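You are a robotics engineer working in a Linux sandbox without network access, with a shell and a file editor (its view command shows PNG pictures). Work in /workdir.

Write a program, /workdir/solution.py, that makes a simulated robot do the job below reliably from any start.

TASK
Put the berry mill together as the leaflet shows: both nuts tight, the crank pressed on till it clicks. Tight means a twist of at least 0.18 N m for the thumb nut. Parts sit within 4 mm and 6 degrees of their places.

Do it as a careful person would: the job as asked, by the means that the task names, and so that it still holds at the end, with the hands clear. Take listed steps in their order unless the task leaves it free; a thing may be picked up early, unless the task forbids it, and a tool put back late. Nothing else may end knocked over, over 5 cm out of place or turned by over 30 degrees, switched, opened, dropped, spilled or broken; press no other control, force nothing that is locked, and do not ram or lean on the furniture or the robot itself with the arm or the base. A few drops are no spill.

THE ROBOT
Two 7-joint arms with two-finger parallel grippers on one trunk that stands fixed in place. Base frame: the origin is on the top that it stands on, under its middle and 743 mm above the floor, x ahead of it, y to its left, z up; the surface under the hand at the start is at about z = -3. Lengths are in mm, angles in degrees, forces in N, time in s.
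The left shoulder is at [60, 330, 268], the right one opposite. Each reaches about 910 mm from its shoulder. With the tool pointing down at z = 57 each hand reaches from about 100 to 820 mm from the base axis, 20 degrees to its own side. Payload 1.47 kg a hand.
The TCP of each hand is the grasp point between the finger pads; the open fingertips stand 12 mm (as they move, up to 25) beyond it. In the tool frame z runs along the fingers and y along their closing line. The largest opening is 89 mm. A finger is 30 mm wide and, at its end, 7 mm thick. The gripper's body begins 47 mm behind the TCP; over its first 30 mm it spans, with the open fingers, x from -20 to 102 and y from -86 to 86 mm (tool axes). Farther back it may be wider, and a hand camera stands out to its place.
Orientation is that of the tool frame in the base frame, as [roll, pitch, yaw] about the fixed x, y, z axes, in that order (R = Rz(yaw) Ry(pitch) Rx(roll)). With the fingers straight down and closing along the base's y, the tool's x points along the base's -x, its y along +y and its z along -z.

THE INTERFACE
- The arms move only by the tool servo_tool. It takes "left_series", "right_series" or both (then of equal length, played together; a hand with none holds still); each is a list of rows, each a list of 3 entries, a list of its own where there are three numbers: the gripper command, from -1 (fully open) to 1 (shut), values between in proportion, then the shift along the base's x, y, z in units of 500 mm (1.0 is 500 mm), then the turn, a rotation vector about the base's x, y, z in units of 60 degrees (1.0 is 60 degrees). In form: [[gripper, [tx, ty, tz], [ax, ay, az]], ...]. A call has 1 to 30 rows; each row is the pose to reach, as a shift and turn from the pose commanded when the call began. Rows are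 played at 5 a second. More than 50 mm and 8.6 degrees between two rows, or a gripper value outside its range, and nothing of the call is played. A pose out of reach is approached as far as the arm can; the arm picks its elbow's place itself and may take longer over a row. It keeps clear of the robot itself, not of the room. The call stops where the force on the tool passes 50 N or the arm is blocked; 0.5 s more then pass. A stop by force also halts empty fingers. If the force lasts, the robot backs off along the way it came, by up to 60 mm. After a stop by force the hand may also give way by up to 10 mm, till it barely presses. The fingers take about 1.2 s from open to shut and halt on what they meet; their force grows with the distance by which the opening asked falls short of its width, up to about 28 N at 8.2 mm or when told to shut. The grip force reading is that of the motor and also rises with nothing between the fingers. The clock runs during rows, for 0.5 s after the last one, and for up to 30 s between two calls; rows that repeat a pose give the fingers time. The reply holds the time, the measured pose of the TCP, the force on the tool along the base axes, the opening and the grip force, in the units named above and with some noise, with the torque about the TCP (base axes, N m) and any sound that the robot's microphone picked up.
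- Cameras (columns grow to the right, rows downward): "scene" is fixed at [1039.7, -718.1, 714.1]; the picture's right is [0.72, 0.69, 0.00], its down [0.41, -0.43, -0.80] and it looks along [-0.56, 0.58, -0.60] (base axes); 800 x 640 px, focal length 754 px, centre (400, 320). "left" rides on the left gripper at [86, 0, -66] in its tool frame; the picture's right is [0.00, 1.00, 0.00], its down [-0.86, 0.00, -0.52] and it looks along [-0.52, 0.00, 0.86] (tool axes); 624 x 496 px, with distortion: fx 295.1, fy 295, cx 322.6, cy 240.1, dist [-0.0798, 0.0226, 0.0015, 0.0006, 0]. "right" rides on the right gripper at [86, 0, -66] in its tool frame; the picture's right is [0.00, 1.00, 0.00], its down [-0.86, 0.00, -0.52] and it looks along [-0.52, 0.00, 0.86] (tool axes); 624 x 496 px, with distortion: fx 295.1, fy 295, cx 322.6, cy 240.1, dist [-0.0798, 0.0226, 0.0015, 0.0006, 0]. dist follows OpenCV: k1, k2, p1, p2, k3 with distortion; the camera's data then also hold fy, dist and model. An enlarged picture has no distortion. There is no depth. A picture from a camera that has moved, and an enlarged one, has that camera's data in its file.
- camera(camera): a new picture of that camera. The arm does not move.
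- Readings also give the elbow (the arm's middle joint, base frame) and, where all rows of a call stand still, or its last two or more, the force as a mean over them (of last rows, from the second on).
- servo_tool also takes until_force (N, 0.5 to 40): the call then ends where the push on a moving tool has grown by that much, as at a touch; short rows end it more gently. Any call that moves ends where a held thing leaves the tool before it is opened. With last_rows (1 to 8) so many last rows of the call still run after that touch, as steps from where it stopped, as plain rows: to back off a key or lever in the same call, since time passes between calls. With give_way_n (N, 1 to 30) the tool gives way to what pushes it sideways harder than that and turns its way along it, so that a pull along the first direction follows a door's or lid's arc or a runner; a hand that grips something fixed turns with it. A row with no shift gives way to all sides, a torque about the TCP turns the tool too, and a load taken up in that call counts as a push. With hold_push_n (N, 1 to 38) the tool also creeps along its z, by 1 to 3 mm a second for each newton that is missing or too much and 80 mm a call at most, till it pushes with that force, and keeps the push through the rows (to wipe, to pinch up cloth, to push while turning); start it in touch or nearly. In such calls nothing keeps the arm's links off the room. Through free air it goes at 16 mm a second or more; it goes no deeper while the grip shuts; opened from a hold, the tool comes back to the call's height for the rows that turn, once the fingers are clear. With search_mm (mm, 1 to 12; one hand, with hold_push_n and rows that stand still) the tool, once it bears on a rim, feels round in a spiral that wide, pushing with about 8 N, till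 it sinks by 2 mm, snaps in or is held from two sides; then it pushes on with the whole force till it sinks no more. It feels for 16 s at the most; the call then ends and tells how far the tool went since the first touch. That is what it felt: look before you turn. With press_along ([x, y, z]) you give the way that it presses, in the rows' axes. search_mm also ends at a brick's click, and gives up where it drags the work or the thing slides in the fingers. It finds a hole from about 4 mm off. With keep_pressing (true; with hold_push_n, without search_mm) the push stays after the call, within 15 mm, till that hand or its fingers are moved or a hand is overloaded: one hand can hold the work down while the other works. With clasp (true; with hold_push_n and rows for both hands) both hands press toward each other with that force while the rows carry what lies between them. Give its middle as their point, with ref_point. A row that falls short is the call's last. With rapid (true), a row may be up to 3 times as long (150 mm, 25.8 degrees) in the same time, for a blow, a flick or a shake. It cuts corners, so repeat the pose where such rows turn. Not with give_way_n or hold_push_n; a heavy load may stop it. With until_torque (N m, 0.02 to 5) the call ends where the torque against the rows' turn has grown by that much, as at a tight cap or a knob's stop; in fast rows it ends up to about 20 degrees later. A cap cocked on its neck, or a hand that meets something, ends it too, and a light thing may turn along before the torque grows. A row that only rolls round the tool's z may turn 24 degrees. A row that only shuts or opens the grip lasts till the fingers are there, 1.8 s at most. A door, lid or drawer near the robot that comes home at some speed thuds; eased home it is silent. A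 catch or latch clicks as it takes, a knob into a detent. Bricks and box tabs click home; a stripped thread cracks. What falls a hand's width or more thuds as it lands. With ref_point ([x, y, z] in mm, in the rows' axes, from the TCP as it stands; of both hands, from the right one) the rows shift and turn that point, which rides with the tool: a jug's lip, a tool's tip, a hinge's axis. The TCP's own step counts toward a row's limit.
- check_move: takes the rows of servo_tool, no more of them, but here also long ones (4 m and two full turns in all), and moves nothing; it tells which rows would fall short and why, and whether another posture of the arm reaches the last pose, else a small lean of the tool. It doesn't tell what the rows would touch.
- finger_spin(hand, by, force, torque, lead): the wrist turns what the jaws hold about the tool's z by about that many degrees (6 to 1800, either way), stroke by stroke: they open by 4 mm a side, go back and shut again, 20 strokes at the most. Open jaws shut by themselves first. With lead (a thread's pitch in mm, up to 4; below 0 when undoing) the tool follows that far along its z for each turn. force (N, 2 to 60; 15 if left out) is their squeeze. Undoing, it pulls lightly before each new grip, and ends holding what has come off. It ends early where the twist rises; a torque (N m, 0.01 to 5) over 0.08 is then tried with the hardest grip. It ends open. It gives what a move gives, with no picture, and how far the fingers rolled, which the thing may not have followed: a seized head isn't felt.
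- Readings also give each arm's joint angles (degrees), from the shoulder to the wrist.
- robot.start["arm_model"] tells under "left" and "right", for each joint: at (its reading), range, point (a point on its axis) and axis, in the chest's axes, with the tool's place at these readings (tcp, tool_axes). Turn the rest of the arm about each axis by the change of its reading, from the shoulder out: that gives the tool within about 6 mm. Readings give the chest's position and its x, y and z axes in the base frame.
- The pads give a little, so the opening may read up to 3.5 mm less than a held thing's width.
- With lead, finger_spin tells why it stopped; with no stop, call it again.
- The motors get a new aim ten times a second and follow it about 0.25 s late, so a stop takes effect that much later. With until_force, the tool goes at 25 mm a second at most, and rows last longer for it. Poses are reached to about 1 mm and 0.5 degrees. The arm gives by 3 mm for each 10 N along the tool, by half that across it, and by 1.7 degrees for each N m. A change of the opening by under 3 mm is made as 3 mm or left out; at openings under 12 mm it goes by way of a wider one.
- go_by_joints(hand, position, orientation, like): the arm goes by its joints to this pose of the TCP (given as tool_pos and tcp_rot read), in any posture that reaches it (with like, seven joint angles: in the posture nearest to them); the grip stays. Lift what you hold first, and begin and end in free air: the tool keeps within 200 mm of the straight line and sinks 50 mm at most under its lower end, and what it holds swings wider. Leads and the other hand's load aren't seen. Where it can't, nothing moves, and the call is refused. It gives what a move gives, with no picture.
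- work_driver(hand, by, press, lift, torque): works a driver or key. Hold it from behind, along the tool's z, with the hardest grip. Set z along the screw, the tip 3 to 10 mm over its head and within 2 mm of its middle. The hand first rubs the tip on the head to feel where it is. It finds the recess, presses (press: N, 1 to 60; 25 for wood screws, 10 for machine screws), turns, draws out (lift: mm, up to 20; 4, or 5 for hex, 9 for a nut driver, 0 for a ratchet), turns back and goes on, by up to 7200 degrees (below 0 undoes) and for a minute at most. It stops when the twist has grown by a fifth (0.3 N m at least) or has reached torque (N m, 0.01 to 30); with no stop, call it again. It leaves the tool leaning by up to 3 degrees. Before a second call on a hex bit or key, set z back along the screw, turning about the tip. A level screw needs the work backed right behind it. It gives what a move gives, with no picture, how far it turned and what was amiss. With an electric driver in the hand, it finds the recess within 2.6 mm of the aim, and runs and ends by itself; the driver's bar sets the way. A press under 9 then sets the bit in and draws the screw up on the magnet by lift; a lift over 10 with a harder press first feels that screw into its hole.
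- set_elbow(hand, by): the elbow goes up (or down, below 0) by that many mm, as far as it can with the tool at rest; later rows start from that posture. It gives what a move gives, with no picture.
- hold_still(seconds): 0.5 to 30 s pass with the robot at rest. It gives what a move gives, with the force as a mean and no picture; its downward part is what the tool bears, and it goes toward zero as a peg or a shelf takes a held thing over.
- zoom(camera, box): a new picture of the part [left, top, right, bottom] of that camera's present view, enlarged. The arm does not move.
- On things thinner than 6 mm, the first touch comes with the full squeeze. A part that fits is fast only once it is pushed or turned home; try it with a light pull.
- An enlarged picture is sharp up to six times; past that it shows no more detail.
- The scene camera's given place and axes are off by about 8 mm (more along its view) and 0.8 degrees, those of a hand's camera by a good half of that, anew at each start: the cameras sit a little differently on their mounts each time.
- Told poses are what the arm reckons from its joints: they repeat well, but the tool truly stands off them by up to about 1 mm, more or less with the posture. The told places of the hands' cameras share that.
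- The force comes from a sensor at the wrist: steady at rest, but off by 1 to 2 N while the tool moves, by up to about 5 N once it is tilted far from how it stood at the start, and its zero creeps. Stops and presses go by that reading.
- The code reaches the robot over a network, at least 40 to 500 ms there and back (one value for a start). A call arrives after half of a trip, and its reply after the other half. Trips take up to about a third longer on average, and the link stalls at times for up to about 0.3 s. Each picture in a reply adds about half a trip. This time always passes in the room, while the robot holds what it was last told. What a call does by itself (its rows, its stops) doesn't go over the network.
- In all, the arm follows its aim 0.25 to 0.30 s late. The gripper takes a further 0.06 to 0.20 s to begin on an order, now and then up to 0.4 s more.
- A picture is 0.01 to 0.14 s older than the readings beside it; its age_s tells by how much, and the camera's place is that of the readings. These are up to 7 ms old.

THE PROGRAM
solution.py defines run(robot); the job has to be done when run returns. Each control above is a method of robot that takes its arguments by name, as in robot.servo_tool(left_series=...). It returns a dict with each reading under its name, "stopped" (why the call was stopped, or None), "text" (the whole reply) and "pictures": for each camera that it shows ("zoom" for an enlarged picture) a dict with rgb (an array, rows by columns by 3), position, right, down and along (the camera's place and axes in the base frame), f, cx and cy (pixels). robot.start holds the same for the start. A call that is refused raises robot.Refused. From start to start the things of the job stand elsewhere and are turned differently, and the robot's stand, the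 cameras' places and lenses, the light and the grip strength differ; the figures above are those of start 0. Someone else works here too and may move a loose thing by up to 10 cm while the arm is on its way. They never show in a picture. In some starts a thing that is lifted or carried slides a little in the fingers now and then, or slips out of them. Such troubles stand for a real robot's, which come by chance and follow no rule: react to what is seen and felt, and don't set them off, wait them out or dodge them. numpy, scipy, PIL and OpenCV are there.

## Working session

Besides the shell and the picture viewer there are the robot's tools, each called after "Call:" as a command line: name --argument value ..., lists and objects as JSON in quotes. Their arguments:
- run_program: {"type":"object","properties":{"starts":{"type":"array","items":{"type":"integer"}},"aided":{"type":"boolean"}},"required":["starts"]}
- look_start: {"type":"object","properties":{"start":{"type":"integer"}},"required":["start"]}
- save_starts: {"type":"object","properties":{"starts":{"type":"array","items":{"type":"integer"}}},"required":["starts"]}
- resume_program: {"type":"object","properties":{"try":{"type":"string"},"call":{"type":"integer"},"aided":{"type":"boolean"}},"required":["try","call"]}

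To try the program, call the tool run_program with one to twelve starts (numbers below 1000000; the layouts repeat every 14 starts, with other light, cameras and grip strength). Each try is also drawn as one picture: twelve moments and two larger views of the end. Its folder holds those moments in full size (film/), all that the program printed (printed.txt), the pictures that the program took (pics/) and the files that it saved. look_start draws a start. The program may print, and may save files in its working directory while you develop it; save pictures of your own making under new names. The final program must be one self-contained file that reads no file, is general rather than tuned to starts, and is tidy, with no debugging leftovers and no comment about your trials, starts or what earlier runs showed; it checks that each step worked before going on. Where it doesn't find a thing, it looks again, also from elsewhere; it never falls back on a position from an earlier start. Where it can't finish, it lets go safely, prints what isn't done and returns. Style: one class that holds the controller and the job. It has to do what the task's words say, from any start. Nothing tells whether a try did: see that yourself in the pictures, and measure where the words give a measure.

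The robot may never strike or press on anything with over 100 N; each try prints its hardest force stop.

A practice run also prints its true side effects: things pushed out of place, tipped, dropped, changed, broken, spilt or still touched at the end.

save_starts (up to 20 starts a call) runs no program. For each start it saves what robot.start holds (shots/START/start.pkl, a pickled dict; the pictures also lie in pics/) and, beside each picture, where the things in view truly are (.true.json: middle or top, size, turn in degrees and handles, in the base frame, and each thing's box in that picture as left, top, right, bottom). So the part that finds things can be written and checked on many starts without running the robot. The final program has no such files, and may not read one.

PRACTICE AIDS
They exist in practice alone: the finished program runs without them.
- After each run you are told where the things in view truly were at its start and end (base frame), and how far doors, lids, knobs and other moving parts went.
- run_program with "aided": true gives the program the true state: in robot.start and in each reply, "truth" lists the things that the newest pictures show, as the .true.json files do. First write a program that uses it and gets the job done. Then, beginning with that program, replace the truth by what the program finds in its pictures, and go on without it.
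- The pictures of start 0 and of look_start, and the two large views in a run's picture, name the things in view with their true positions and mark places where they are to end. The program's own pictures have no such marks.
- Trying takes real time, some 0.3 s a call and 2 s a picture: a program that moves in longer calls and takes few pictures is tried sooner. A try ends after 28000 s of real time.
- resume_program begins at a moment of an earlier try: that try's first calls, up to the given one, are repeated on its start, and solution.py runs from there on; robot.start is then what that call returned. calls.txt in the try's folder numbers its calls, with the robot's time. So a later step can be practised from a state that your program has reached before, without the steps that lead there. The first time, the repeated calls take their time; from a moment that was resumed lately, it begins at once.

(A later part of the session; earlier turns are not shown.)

View /workdir/v/a.png

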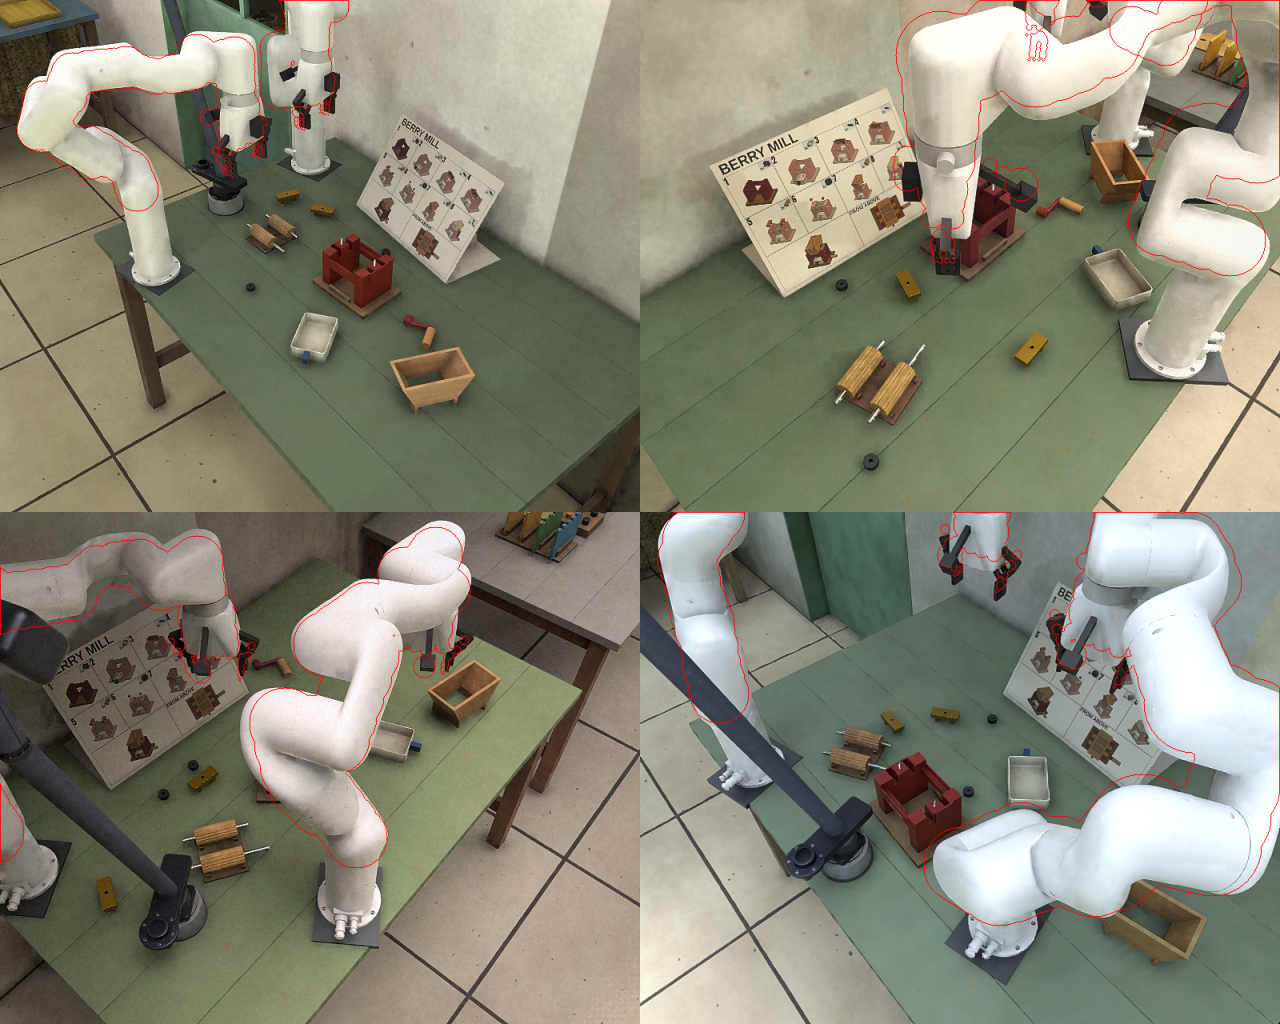

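```bash
cd /workdir; ls; ls src runs; cat src/a_head.py src/b_solid.py
```

```text
carve.py
dev_fit.py
k0.py
kin0.py
mont.py
ov.py
pics
runs
shots
show.py
solution.py
src
start0
t1.py
t2.py
v
runs:
002_start0
004_start0
005_start9
006_start9
007_start8

src:
a_head.py
b_solid.py
d_arm.py
e1.py
xb.py
xk.py
"""Puts the berry mill together: pan, rollers, caps, nuts, hopper, crank.

Lengths are in mm, angles in degrees, forces in N. A pose is a 4x4 matrix.
"""
import itertools
from types import SimpleNamespace as Record

import cv2
import numpy as np
from scipy import ndimage
from scipy.spatial.transform import Rotation

HANDS = ("left", "right")
X, Y, Z = np.eye(3)


# ------------------------------------------------------------------ poses

def pose(position=(0, 0, 0), rotation=np.eye(3)):
    result = np.eye(4)
    result[:3, :3], result[:3, 3] = rotation, position
    return result


def shift(x=0.0, y=0.0, z=0.0):
    return pose((x, y, z))


def turn(axis, angle):
    return pose(rotation=Rotation.from_rotvec(np.radians(angle) * np.asarray(axis, float)).as_matrix())


def nudge(step):
    """The pose given by a shift and a rotation vector, six numbers."""
    return pose(step[:3], Rotation.from_rotvec(step[3:], degrees=True).as_matrix())


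def inverse(p):
    return pose(-p[:3, :3].T @ p[:3, 3], p[:3, :3].T)


def apply(p, points):
    return np.asarray(points, float) @ p[:3, :3].T + p[:3, 3]


def unit(v):
    return v / np.maximum(np.linalg.norm(v, axis=-1, keepdims=True), 1e-9)


def bearing(v):
    return float(np.degrees(np.arctan2(v[1], v[0])))


def wrap(angle):
    return (angle + 180) % 360 - 180


def gap(a, b):
    """Shift and rotation vector, in the outer axes, that lead from pose a to pose b."""
    spin = Rotation.from_matrix(b[:3, :3] @ a[:3, :3].T).as_rotvec(degrees=True)
    return np.r_[b[:3, 3] - a[:3, 3], spin]


def apart(a, b):
    """Distance and angle between two poses."""
    step = gap(a, b)
    return np.linalg.norm(step[:3]), np.linalg.norm(step[3:])


def blend(a, b, share):
    step = gap(a, b) * share
    return pose(a[:3, 3] + step[:3], nudge(step)[:3, :3] @ a[:3, :3])


def moved(p, offset):
    """The pose shifted along the outer axes."""
    return pose(offset) @ p


# ----------------------------------------------------------------- solids

TABLE, RED, WOOD, BRASS, BLACK, WHITE, BLUE, STEEL, BROWN, ROBOT = range(10)


def prism(outline, axis, low, high, stuff, smooth=False):
    """A convex outline (in the two axes that follow `axis`) drawn out from low to high."""
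    outline = np.asarray(outline, float)
    ends = [np.c_[np.full(len(outline), level), outline] for level in (low, high)]
    return Record(corners=np.roll(np.vstack(ends), axis, axis=1), stuff=stuff, smooth=smooth)


def box(x, y, z, stuff):
    return prism([(x[0], y[0]), (x[1], y[0]), (x[1], y[1]), (x[0], y[1])], 2, z[0], z[1], stuff)


def circle(radius, centre=(0, 0), sides=20):
    angle = np.arange(sides) * 2 * np.pi / sides
    return np.c_[np.cos(angle), np.sin(angle)] * radius * (1 + 3.3 / sides ** 2) + centre


def rod(axis, centre, radius, low, high, stuff, sides=20):
    return prism(circle(radius, centre, sides), axis, low, high, stuff, smooth=True)


def build(solids, scale=1.0):
    """Gathers convex solids into the arrays that ray casting and edge finding need."""
    corners, normals, levels, first, stuff, edges, faces, smooth = ([] for _ in range(8))
    for solid in solids:
        points = solid.corners * scale
        count, base, face = len(points) // 2, len(corners), len(normals)
        first.append(face)
        spans = [(i, (i + 1) % count, i + count) for i in range(count)]
        spans += [(o, o + count // 3, o + 2 * count // 3) for o in (0, count)]
        for a, b, c in spans:
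            normal = unit(np.cross(points[b] - points[a], points[c] - points[a]))
            normal *= np.sign(normal @ (points[a] - points.mean(0)))
            normals.append(normal)
            levels.append(normal @ points[a])
            stuff.append(solid.stuff)
        for i in range(count):
            a, b = base + i, base + (i + 1) % count
            edges += [(a, b), (a + count, b + count), (a, a + count)]
            faces += [(face + i, face + count), (face + i, face + count + 1),
                      (face + i, face + (i - 1) % count)]
            smooth += [False, False, solid.smooth]
        corners.extend(points)
    corners = np.array(corners)
    middle = (corners.min(0) + corners.max(0)) / 2
    return Record(corners=corners, normals=np.array(normals), levels=np.array(levels),
                  first=np.array(first), stuff=np.array(stuff), edges=np.array(edges),
                  faces=np.array(faces), smooth=np.array(smooth), middle=middle,
                  radius=np.linalg.norm(corners - middle, axis=1).max())


def cast(bodies, origin, rays):
    """First hit of each ray on the (shape, pose) bodies: ray lengths, normals, stuffs, body numbers."""
    depth, normal = np.full(len(rays), 1e6), np.zeros((len(rays), 3))
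    stuff, owner = np.full(len(rays), TABLE), np.full(len(rays), -1)
    for number, (shape, place) in enumerate(bodies):
        start, ways = apply(inverse(place), origin), rays @ place[:3, :3]
        aside = np.linalg.norm(np.cross(unit(ways), shape.middle - start), axis=1)
        near = np.flatnonzero(aside < shape.radius)
        if not len(near):
            continue
        slope = (ways[near] @ shape.normals.T).astype(np.float32)
        slope[slope == 0] = 1e-12
        reach = (shape.levels - shape.normals @ start).astype(np.float32) / slope
        entering = np.where(slope < 0, reach, np.float32(-1e6))
        enter = np.maximum.reduceat(entering, shape.first, axis=1)
        leave = np.minimum.reduceat(np.where(slope > 0, reach, np.float32(1e6)), shape.first, axis=1)
        enter = np.where((enter < leave) & (enter > 0), enter, np.float32(1e6)).min(1)
        closer = enter < depth[near]
        face = (entering[closer] == enter[closer, None]).argmax(1)
        near = near[closer]
        depth[near], stuff[near], owner[near] = enter[closer], shape.stuff[face], number
        normal[near] = shape.normals[face] @ place[:3, :3].T
    return depth, normal, stuff, owner
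```

```bash
cd /workdir; cat src/d_arm.py; cat src/xb.py src/xk.py; cat show.py
```

```text
# -------------------------------------------------------------------- arms

SIDE = {"left": -1.0, "right": 1.0}
LINKS = np.array([(0, 0, 0), (0, 0, 0), (0, 0, 293), (52.5, 0, 0), (-77.5, 0, 342.5), (0, 0, 0), (-76, 0, 97)])
TOOL_LENGTH = 149.8
LOWEST = np.array([-167.0, -108, -167, 30, -167, -86, -167])
HIGHEST = np.array([167.0, 110, 167, 174, 167, 168, 167])
WIDEST = 89.0
CAMERA_MOUNT = pose((86, 0, -66), np.array([[0, -0.8552, -0.5183], [1, 0, 0], [0, -0.5183, 0.8552]]))
# The right arm's links as capsules (link, one end, other end, radius); the left is its mirror image.
CAPSULES = [
    (0, (0, -15, 0), (0, 80, 0), 53), (1, (0, 85, 0), (0, 75, 125), 49), (1, (0, 60, 130), (0, 0, 135), 51),
    (1, (0, 0, 170), (0, 0, 210), 48), (2, (15, 5, -50), (52, 15, 0), 49), (2, (52, -25, 0), (52, -62, 0), 47),
    (3, (-20, -65, 20), (-77, -65, 85), 44), (3, (-77, -30, 88), (-77, 0, 90), 45),
    (3, (-77, 0, 125), (-77, 0, 200), 44), (4, (0, -30, -110), (0, -60, -75), 36),
    (4, (0, -60, -40), (0, -58, 0), 39), (5, (0, -20, 0), (0, 15, 0), 45), (5, (-40, 0, 10), (-76, 0, 0), 45),
    (5, (-76, 0, 30), (-76, 0, 55), 43)]


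def beads(a, b, radius, spacing=35):
    """Balls (x, y, z, radius) strung from a to b."""
    count = int(np.ceil(np.linalg.norm(np.subtract(a, b)) / spacing)) + 1
    return np.c_[np.linspace(a, b, count), np.full(count, radius)]


ARM_BALLS = np.vstack([beads(a, b, radius) for _, a, b, radius in CAPSULES])
ARM_LINKS = np.concatenate([[link] * len(beads(a, b, radius)) for link, a, b, radius in CAPSULES])


def shoulder(hand):
    return np.array([60.0, -330.0 * SIDE[hand], 268.0])


def fingertip(width):
    """How far the fingertips stand beyond the TCP at an opening."""
    return np.sqrt(56.0 ** 2 - (width / 2 - 7.5) ** 2) - 30.0


def hand_balls(width):
    """The gripper at an opening, as balls in the tool frame."""
    tip, pad = fingertip(width), width / 2
    knuckle = [np.interp(width, (0, 44, WIDEST), values) for values in ((44, 64, 77), (-43, -51, -68))]
    half = [(x, pad + 3.5, tip - 3.5, 3.5) for x in (-12.5, -4, 4, 12.5)]
    half += [(x, pad + 7, tip - back, 7) for x in (-9, 9) for back in (15, 27, 39)]
    half += [(x, pad + 12, tip - 46, 9) for x in (-6, 6)]
    half += [(0, pad + 24, tip - 57, 9), (0, *knuckle, 9)]
    half += [(x, y, -60, 14) for x in (-12, 12) for y in (12, 38)]
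    half += [(0, 23, -92, 31), (0, 16, -130, 38), (0, 44, -169, 13), (-44, 6, -94, 17), (-44, 6, -112, 17)]
    centre = [(0, 0, -166, 41), (94, 0, -84, 21), (72, 0, -100, 9), (55, 0, -112, 9)]
    return np.vstack([half, np.array(half) * (1, -1, 1, 1), centre])


def link_frames(hand, joints):
    """Rotations (n, 7, 3, 3) and origins (n, 7, 3) of the links for n postures."""
    angles = np.radians(np.atleast_2d(joints))
    rotations, origins = np.empty((len(angles), 7, 3, 3)), np.empty((len(angles), 7, 3))
    rotation, origin = np.tile(np.eye(3), (len(angles), 1, 1)), shoulder(hand)
    for i in range(7):
        origin = origin + rotation @ LINKS[i]
        a, b, angle = (2, 0, angles[:, i]) if i % 2 else (0, 1, angles[:, i] * SIDE[hand])
        cos, sin = np.cos(angle)[:, None], np.sin(angle)[:, None]
        rotation[:, :, a], rotation[:, :, b] = (cos * rotation[:, :, a] + sin * rotation[:, :, b],
                                                cos * rotation[:, :, b] - sin * rotation[:, :, a])
        rotations[:, i], origins[:, i] = rotation, origin
    return rotations, origins


def tool_of(rotations, origins):
    tools = np.tile(np.eye(4), (len(origins), 1, 1))
    tools[:, :3, :3] = rotations[:, 6] * (-1, -1, 1)
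    tools[:, :3, 3] = origins[:, 6] + TOOL_LENGTH * rotations[:, 6, :, 2]
    return tools


def forward(hand, joints):
    return tool_of(*link_frames(hand, joints))


def arm_centres(hand, rotations, origins):
    local = ARM_BALLS[:, :3] * (1, SIDE[hand], 1)
    return np.einsum("nbij,bj->nbi", rotations[:, ARM_LINKS], local) + origins[:, ARM_LINKS]


def carried(tools, balls):
    """Centres (n, balls, 3) of tool-frame balls at n tool poses."""
    return balls[:, :3] @ tools[:, :3, :3].transpose(0, 2, 1) + tools[:, None, :3, 3]


def solve_joints(hand, tools, joints, rounds=25, wrap_wrist=False):
    """Damped least squares from the given postures to the tool poses; returns postures and success."""
    joints = np.array(joints, float)
    done, active = np.zeros(len(joints), bool), np.arange(len(joints))
    for _ in range(rounds):
        rotations, origins = link_frames(hand, joints[active])
        now, goal = tool_of(rotations, origins), tools[active]
        spin = Rotation.from_matrix(goal[:, :3, :3] @ now[:, :3, :3].transpose(0, 2, 1)).as_rotvec()
        error = np.c_[goal[:, :3, 3] - now[:, :3, 3], 250 * spin]
        there = np.linalg.norm(error, axis=1) < 0.3
        done[active[there]] = True
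        if there.all():
            break
        axes = np.stack([rotations[:, i, :, 1] if i % 2 else rotations[:, i, :, 2] * SIDE[hand]
                         for i in range(7)], 1)
        rates = np.concatenate([np.cross(axes, now[:, None, :3, 3] - origins), 250 * axes], 2)[~there]
        active, error = active[~there], error[~there]
        normal = rates.transpose(0, 2, 1) @ rates + 60 * np.eye(6)
        step = np.degrees(rates @ np.linalg.solve(normal, error[..., None]))[..., 0]
        ahead = joints[active] + step / np.maximum(1, np.abs(step).max(1, keepdims=True) / 25)
        if wrap_wrist:
            ahead[:, 6] = wrap(ahead[:, 6])
        joints[active] = np.clip(ahead, LOWEST, HIGHEST)
    return joints, done


def seed_postures(hand, tools, swivels):
    """Rough elbow-up postures (tools x swivels, 7) to start the solver from."""
    wrist = tools[:, :3, 3] - 247 * tools[:, :3, 2] - shoulder(hand)
    heading = np.degrees(np.arctan2(wrist[:, 1], wrist[:, 0])) * SIDE[hand]
    out = np.maximum(np.hypot(wrist[:, 0], wrist[:, 1]) - 70, 60)
    span = np.clip(np.hypot(out, wrist[:, 2]), 200, 640)
    elbow = np.degrees(np.arccos((span ** 2 - 297.7 ** 2 - 351.2 ** 2) / (2 * 297.7 * 351.2))) + 22.9
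    lift = np.degrees(np.arctan2(out, wrist[:, 2])
                      - np.arccos((297.7 ** 2 + span ** 2 - 351.2 ** 2) / (2 * 297.7 * span))) - 10.2
    seeds = np.zeros((len(tools), len(swivels), 7))
    seeds[..., 0], seeds[..., 2] = heading[:, None] + swivels, -np.asarray(swivels)
    seeds[..., 1], seeds[..., 3] = lift[:, None], elbow[:, None]
    seeds = seeds.reshape(-1, 7)
    rest = (link_frames(hand, seeds)[0][:, 3].transpose(0, 2, 1)
            @ (np.repeat(tools[:, :3, :3], len(swivels), 0) * (-1, -1, 1)))
    seeds[:, 4] = np.degrees(np.arctan2(rest[:, 1, 2], rest[:, 0, 2])) * SIDE[hand]
    seeds[:, 5] = np.degrees(np.arccos(np.clip(rest[:, 2, 2], -1, 1)))
    seeds[:, 6] = np.degrees(np.arctan2(rest[:, 2, 1], -rest[:, 2, 0])) * SIDE[hand]
    folded = np.abs(seeds[:, 4]) > 120
    seeds[folded, 4:] = wrap(seeds[folded, 4:] * (1, -1, 1) + (180, 0, 180))
    return np.clip(seeds, LOWEST, HIGHEST)


def awkwardness(joints):
    """A cost that grows near joint ends and singular postures and with a swivelled elbow."""
    to_end = np.minimum(joints - LOWEST, HIGHEST - joints)
    near_end = np.clip(1 - to_end / (15, 15, 15, 15, 15, 15, 25), 0, 1) ** 2
    straight_wrist = np.clip(1 - np.abs(joints[..., 5]) / 25, 0, 1)
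    return (2 * near_end.sum(-1) + 2 * straight_wrist + (joints[..., 2] / 110) ** 2
            + (joints[..., 4] / 110) ** 2 + (joints[..., 5] < 0))


def facing_down(heading, tilt=0.0):
    """Tool rotation with the fingers down and the camera looking along the heading, tilted that way."""
    return turn(Z, heading) @ turn(Y, 180 - tilt)


def looking_at(target, distance, heading, dip):
    """The tool pose whose camera sees the target in its middle, `dip` degrees below level."""
    tool = facing_down(heading, 58.8 - dip)
    camera = tool @ CAMERA_MOUNT
    return moved(tool, np.asarray(target, float) - distance * camera[:3, 2] - camera[:3, 3])


def block_distances(centres, blocks):
    """Distances (blocks, points) from points to blocks, each a (pose, half sizes); below 0 inside."""
    places = np.array([place for place, _ in blocks], np.float32)
    halves = np.array([half for _, half in blocks], np.float32)
    over = np.abs((centres.astype(np.float32) - places[:, None, :3, 3]) @ places[:, :3, :3]) - halves[:, None]
    return np.linalg.norm(np.maximum(over, 0), axis=2) + np.minimum(over.max(2), 0)


def ball_gaps(centres, radii, others):
    """Least gap between each of n sets of balls and a fixed set of balls."""
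    squares = ((centres ** 2).sum(2)[..., None] - 2 * centres @ others[:, :3].T + (others[:, :3] ** 2).sum(1))
    return (np.sqrt(np.maximum(squares, 0)) - radii[:, None] - others[:, 3]).min((1, 2))


import numpy as np, time, pickle, os, math
from scipy.spatial.transform import Rotation as Rot
def rpy(a): return Rot.from_euler('xyz',a,degrees=True).as_matrix()
def rz(d): return rpy([0,0,d])
def down(yaw,tilt=0):
    # yaw: direction of tool -x (camera looks that way); tilt about tool y
    return rz(yaw)@np.diag([-1.,1,-1])@rpy([0,tilt,0])
class X:
    def __init__(s,robot):
        s.r=robot; s.last=robot.start; s.g={'left':-1,'right':-1}; s.log=[]
    def call(s,name,**k):
        t=time.time()
        r=getattr(s.r,name)(**k)
        if 'left_tool_pos' in r: s.last=r
        print(name,{a:b for a,b in k.items() if 'series' not in a},'real %.1f'%(time.time()-t),'t',r.get('time_s'),'stop',r.get('stopped'),list(r.get('pictures',{})))
        return r
    def pose(s,h): return np.array(s.last[h+'_tool_pos']),rpy(s.last[h+'_tcp_rot'])
    def move(s,h,p=None,R=None,g=None,step=40,astep=7,hold=1,**k):
        p0,R0=s.pose(h)
        if g is not None: s.g[h]=g
        p=p0 if p is None else np.array(p,float); R=R0 if R is None else R
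        d=p-p0; w=Rot.from_matrix(R@R0.T).as_rotvec(degrees=True)
        n=int(max(1,math.ceil(np.linalg.norm(d)/step),math.ceil(np.linalg.norm(w)/astep)))
        n=min(n,30-hold)
        rows=[[s.g[h],(d*min(i,n)/n/500).tolist(),(w*min(i,n)/n/60).tolist()] for i in range(1,n+1+hold)]
        r=s.call('servo_tool',**{h+'_series':rows},**k)
        print('   ',h,r[h+'_tool_pos'],r[h+'_tcp_rot'],'F',r[h+'_force'],'M',r[h+'_moment'],'w',r[h+'_grip_width'],r[h+'_grasp_force'],'q',r[h+'_joint angles'])
        return r
    def go(s,h,p,R,like=None):
        k={} if like is None else {'like':list(map(float,like))}
        try:
            r=s.call('go_by_joints',hand=h,position=list(map(float,p)),orientation=Rot.from_matrix(R).as_euler('xyz',degrees=True).tolist(),**k)
            print('   ',h,r[h+'_tool_pos'],r[h+'_tcp_rot'],'q',r[h+'_joint angles'])
            return r
        except s.r.Refused as e:
            print('REFUSED',e)
    def lookpose(s,target,dist,az,el):
        # camera looks at target along azimuth az, el degrees below level
        R=down(az,0)
        al=np.array([-0.5183,0,0.8552]); cur=math.degrees(math.atan2(0.8552,0.5183))
        R=rz(az)@rpy([0,el-cur,0])@np.diag([-1.,1,-1])
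        c=np.array(target,float)-dist*(R@al)
        return c-R@np.array([86,0,-66.]),R
OFF=np.array([(0,0,0),(0,0,0),(0,0,293),(52.5,0,0),(-77.5,0,342.5),(0,0,0),(-76,0,97.)])
SH={'left':np.array([60,330,268.]),'right':np.array([60,-330,268.])}
SG={'left':np.array([-1,1,-1,1,-1,1,-1]),'right':np.ones(7)}
LO=np.array([-175,-116,-175,-3,-175,-95,-175]);HI=np.array([175,118,175,181,175,178,175])
def fk(h,q):
    q=np.radians(np.array(q)*SG[h]);R=np.eye(3);p=SH[h].copy();out=[(R,p)]
    for i in range(7):
        p=p+R@OFF[i];R=R@Rot.from_euler('zy'[i%2],q[i]).as_matrix();out.append((R,p))
    out.append((R@np.diag([-1,-1,1]),p+R[:,2]*149.8))
    return out
def ik1(h,p,R,q0=None):
    from scipy.optimize import least_squares
    d=np.array(p)-SH[h];az=math.degrees(math.atan2(d[1],d[0]))*SG[h][0]
    best=None
    for q7 in (-120,0,120):
        s=np.array([az,0,0,100,0,80,q7.__float__()]) if q0 is None else np.array(q0,float)
        def f(q):
            Rr,pp=fk(h,q)[-1]
            return np.r_[pp-p,300*Rot.from_matrix(Rr@R.T).as_rotvec(),0.003*(q-s)*[1,.2,2,.2,1,.2,0]]
        r=least_squares(f,s,bounds=(LO+2,HI-2))
        if best is None or r.cost<best.cost: best=r
        if best.cost<0.3: break
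    return best.x if best.cost<1 else None
def goq(x,h,q):
    R,p=fk(h,q)[-1]; return x.go(h,p,R,q)
def view(x,h,target,dist,az,el):
    p,R=x.lookpose(target,dist,az,el); q=ik1(h,p,R)
    if q is None: print('no ik',target,az,el); return False
    r=x.go(h,p,R,q)
    if r is None: return False
    x.call('hold_still',seconds=0.6); return True
def shot(x,h,tag,box=None,cam=None):
    cam=cam or h
    r=x.call('zoom',camera=cam,box=box) if box else x.call('camera',camera=cam)
    c=dict(list(r['pictures'].values())[0]); c['tag']=tag; c['hand']=h; c['state']={k:v for k,v in x.last.items() if k not in('pictures','text')}; c['truth']=r.get('truth')
    x.log.append(c); pickle.dump(x.log,open('log.pkl','wb')); return c
def proj(c,P):
    d=P-c['position'];z=d@c['along'];x=d@c['right']/z;y=d@c['down']/z
    if 'dist' in c:
        k1,k2,p1,p2,_=c['dist'];r=x*x+y*y;f=1+k1*r+k2*r*r
        x,y=x*f+2*p1*x*y+p2*(r+2*x*x),y*f+p1*(r+2*y*y)+2*p2*x*y
    return np.stack([c['cx']+c['f']*x,c['cy']+c['f']*y],-1),z
def zoomat(x,h,tag,P,rad):
    p,R=x.pose(h)
    c=dict(position=p+R@[86,0,-66],right=R@[0,1,0],down=R@[-.8552,0,-.5183],along=R@[-.5183,0,.8552],f=295.1,cx=322.6,cy=240.1,dist=[-0.0798, 0.0226, 0.0015, 0.0006, 0])
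    uv,z=proj(c,np.array([P],float));r=295*rad/z[0];u,v=uv[0]
    return shot(x,h,tag,[int(max(0,u-r*1.25)),int(max(0,v-r)),int(min(624,u+r*1.25)),int(min(496,v+r))])
import json,sys,pickle
def things(s):
    d={}
    for c in ['scene','left','right']:
        for t in json.load(open(f'shots/{s}/pics/000_{c}.true.json'))['things']:
            d.setdefault((t['name'],tuple(t['centre'])),t)
    return list(d.values())
if __name__=='__main__':
  for s in sys.argv[1:]:
    st=pickle.load(open(f'shots/{s}/start.pkl','rb'))
    print('---',s,st['left_tool_pos'],st['right_tool_pos'],st['pictures']['scene']['position'],st['pictures']['left']['f'],st['pictures']['scene']['f'])
    print('; '.join(f"{t['name'][:6]} {[int(x) for x in t['centre']]} {int(t['size'][0])} {int(t['yaw'])} {t['tilt']}" for t in things(s)))
```

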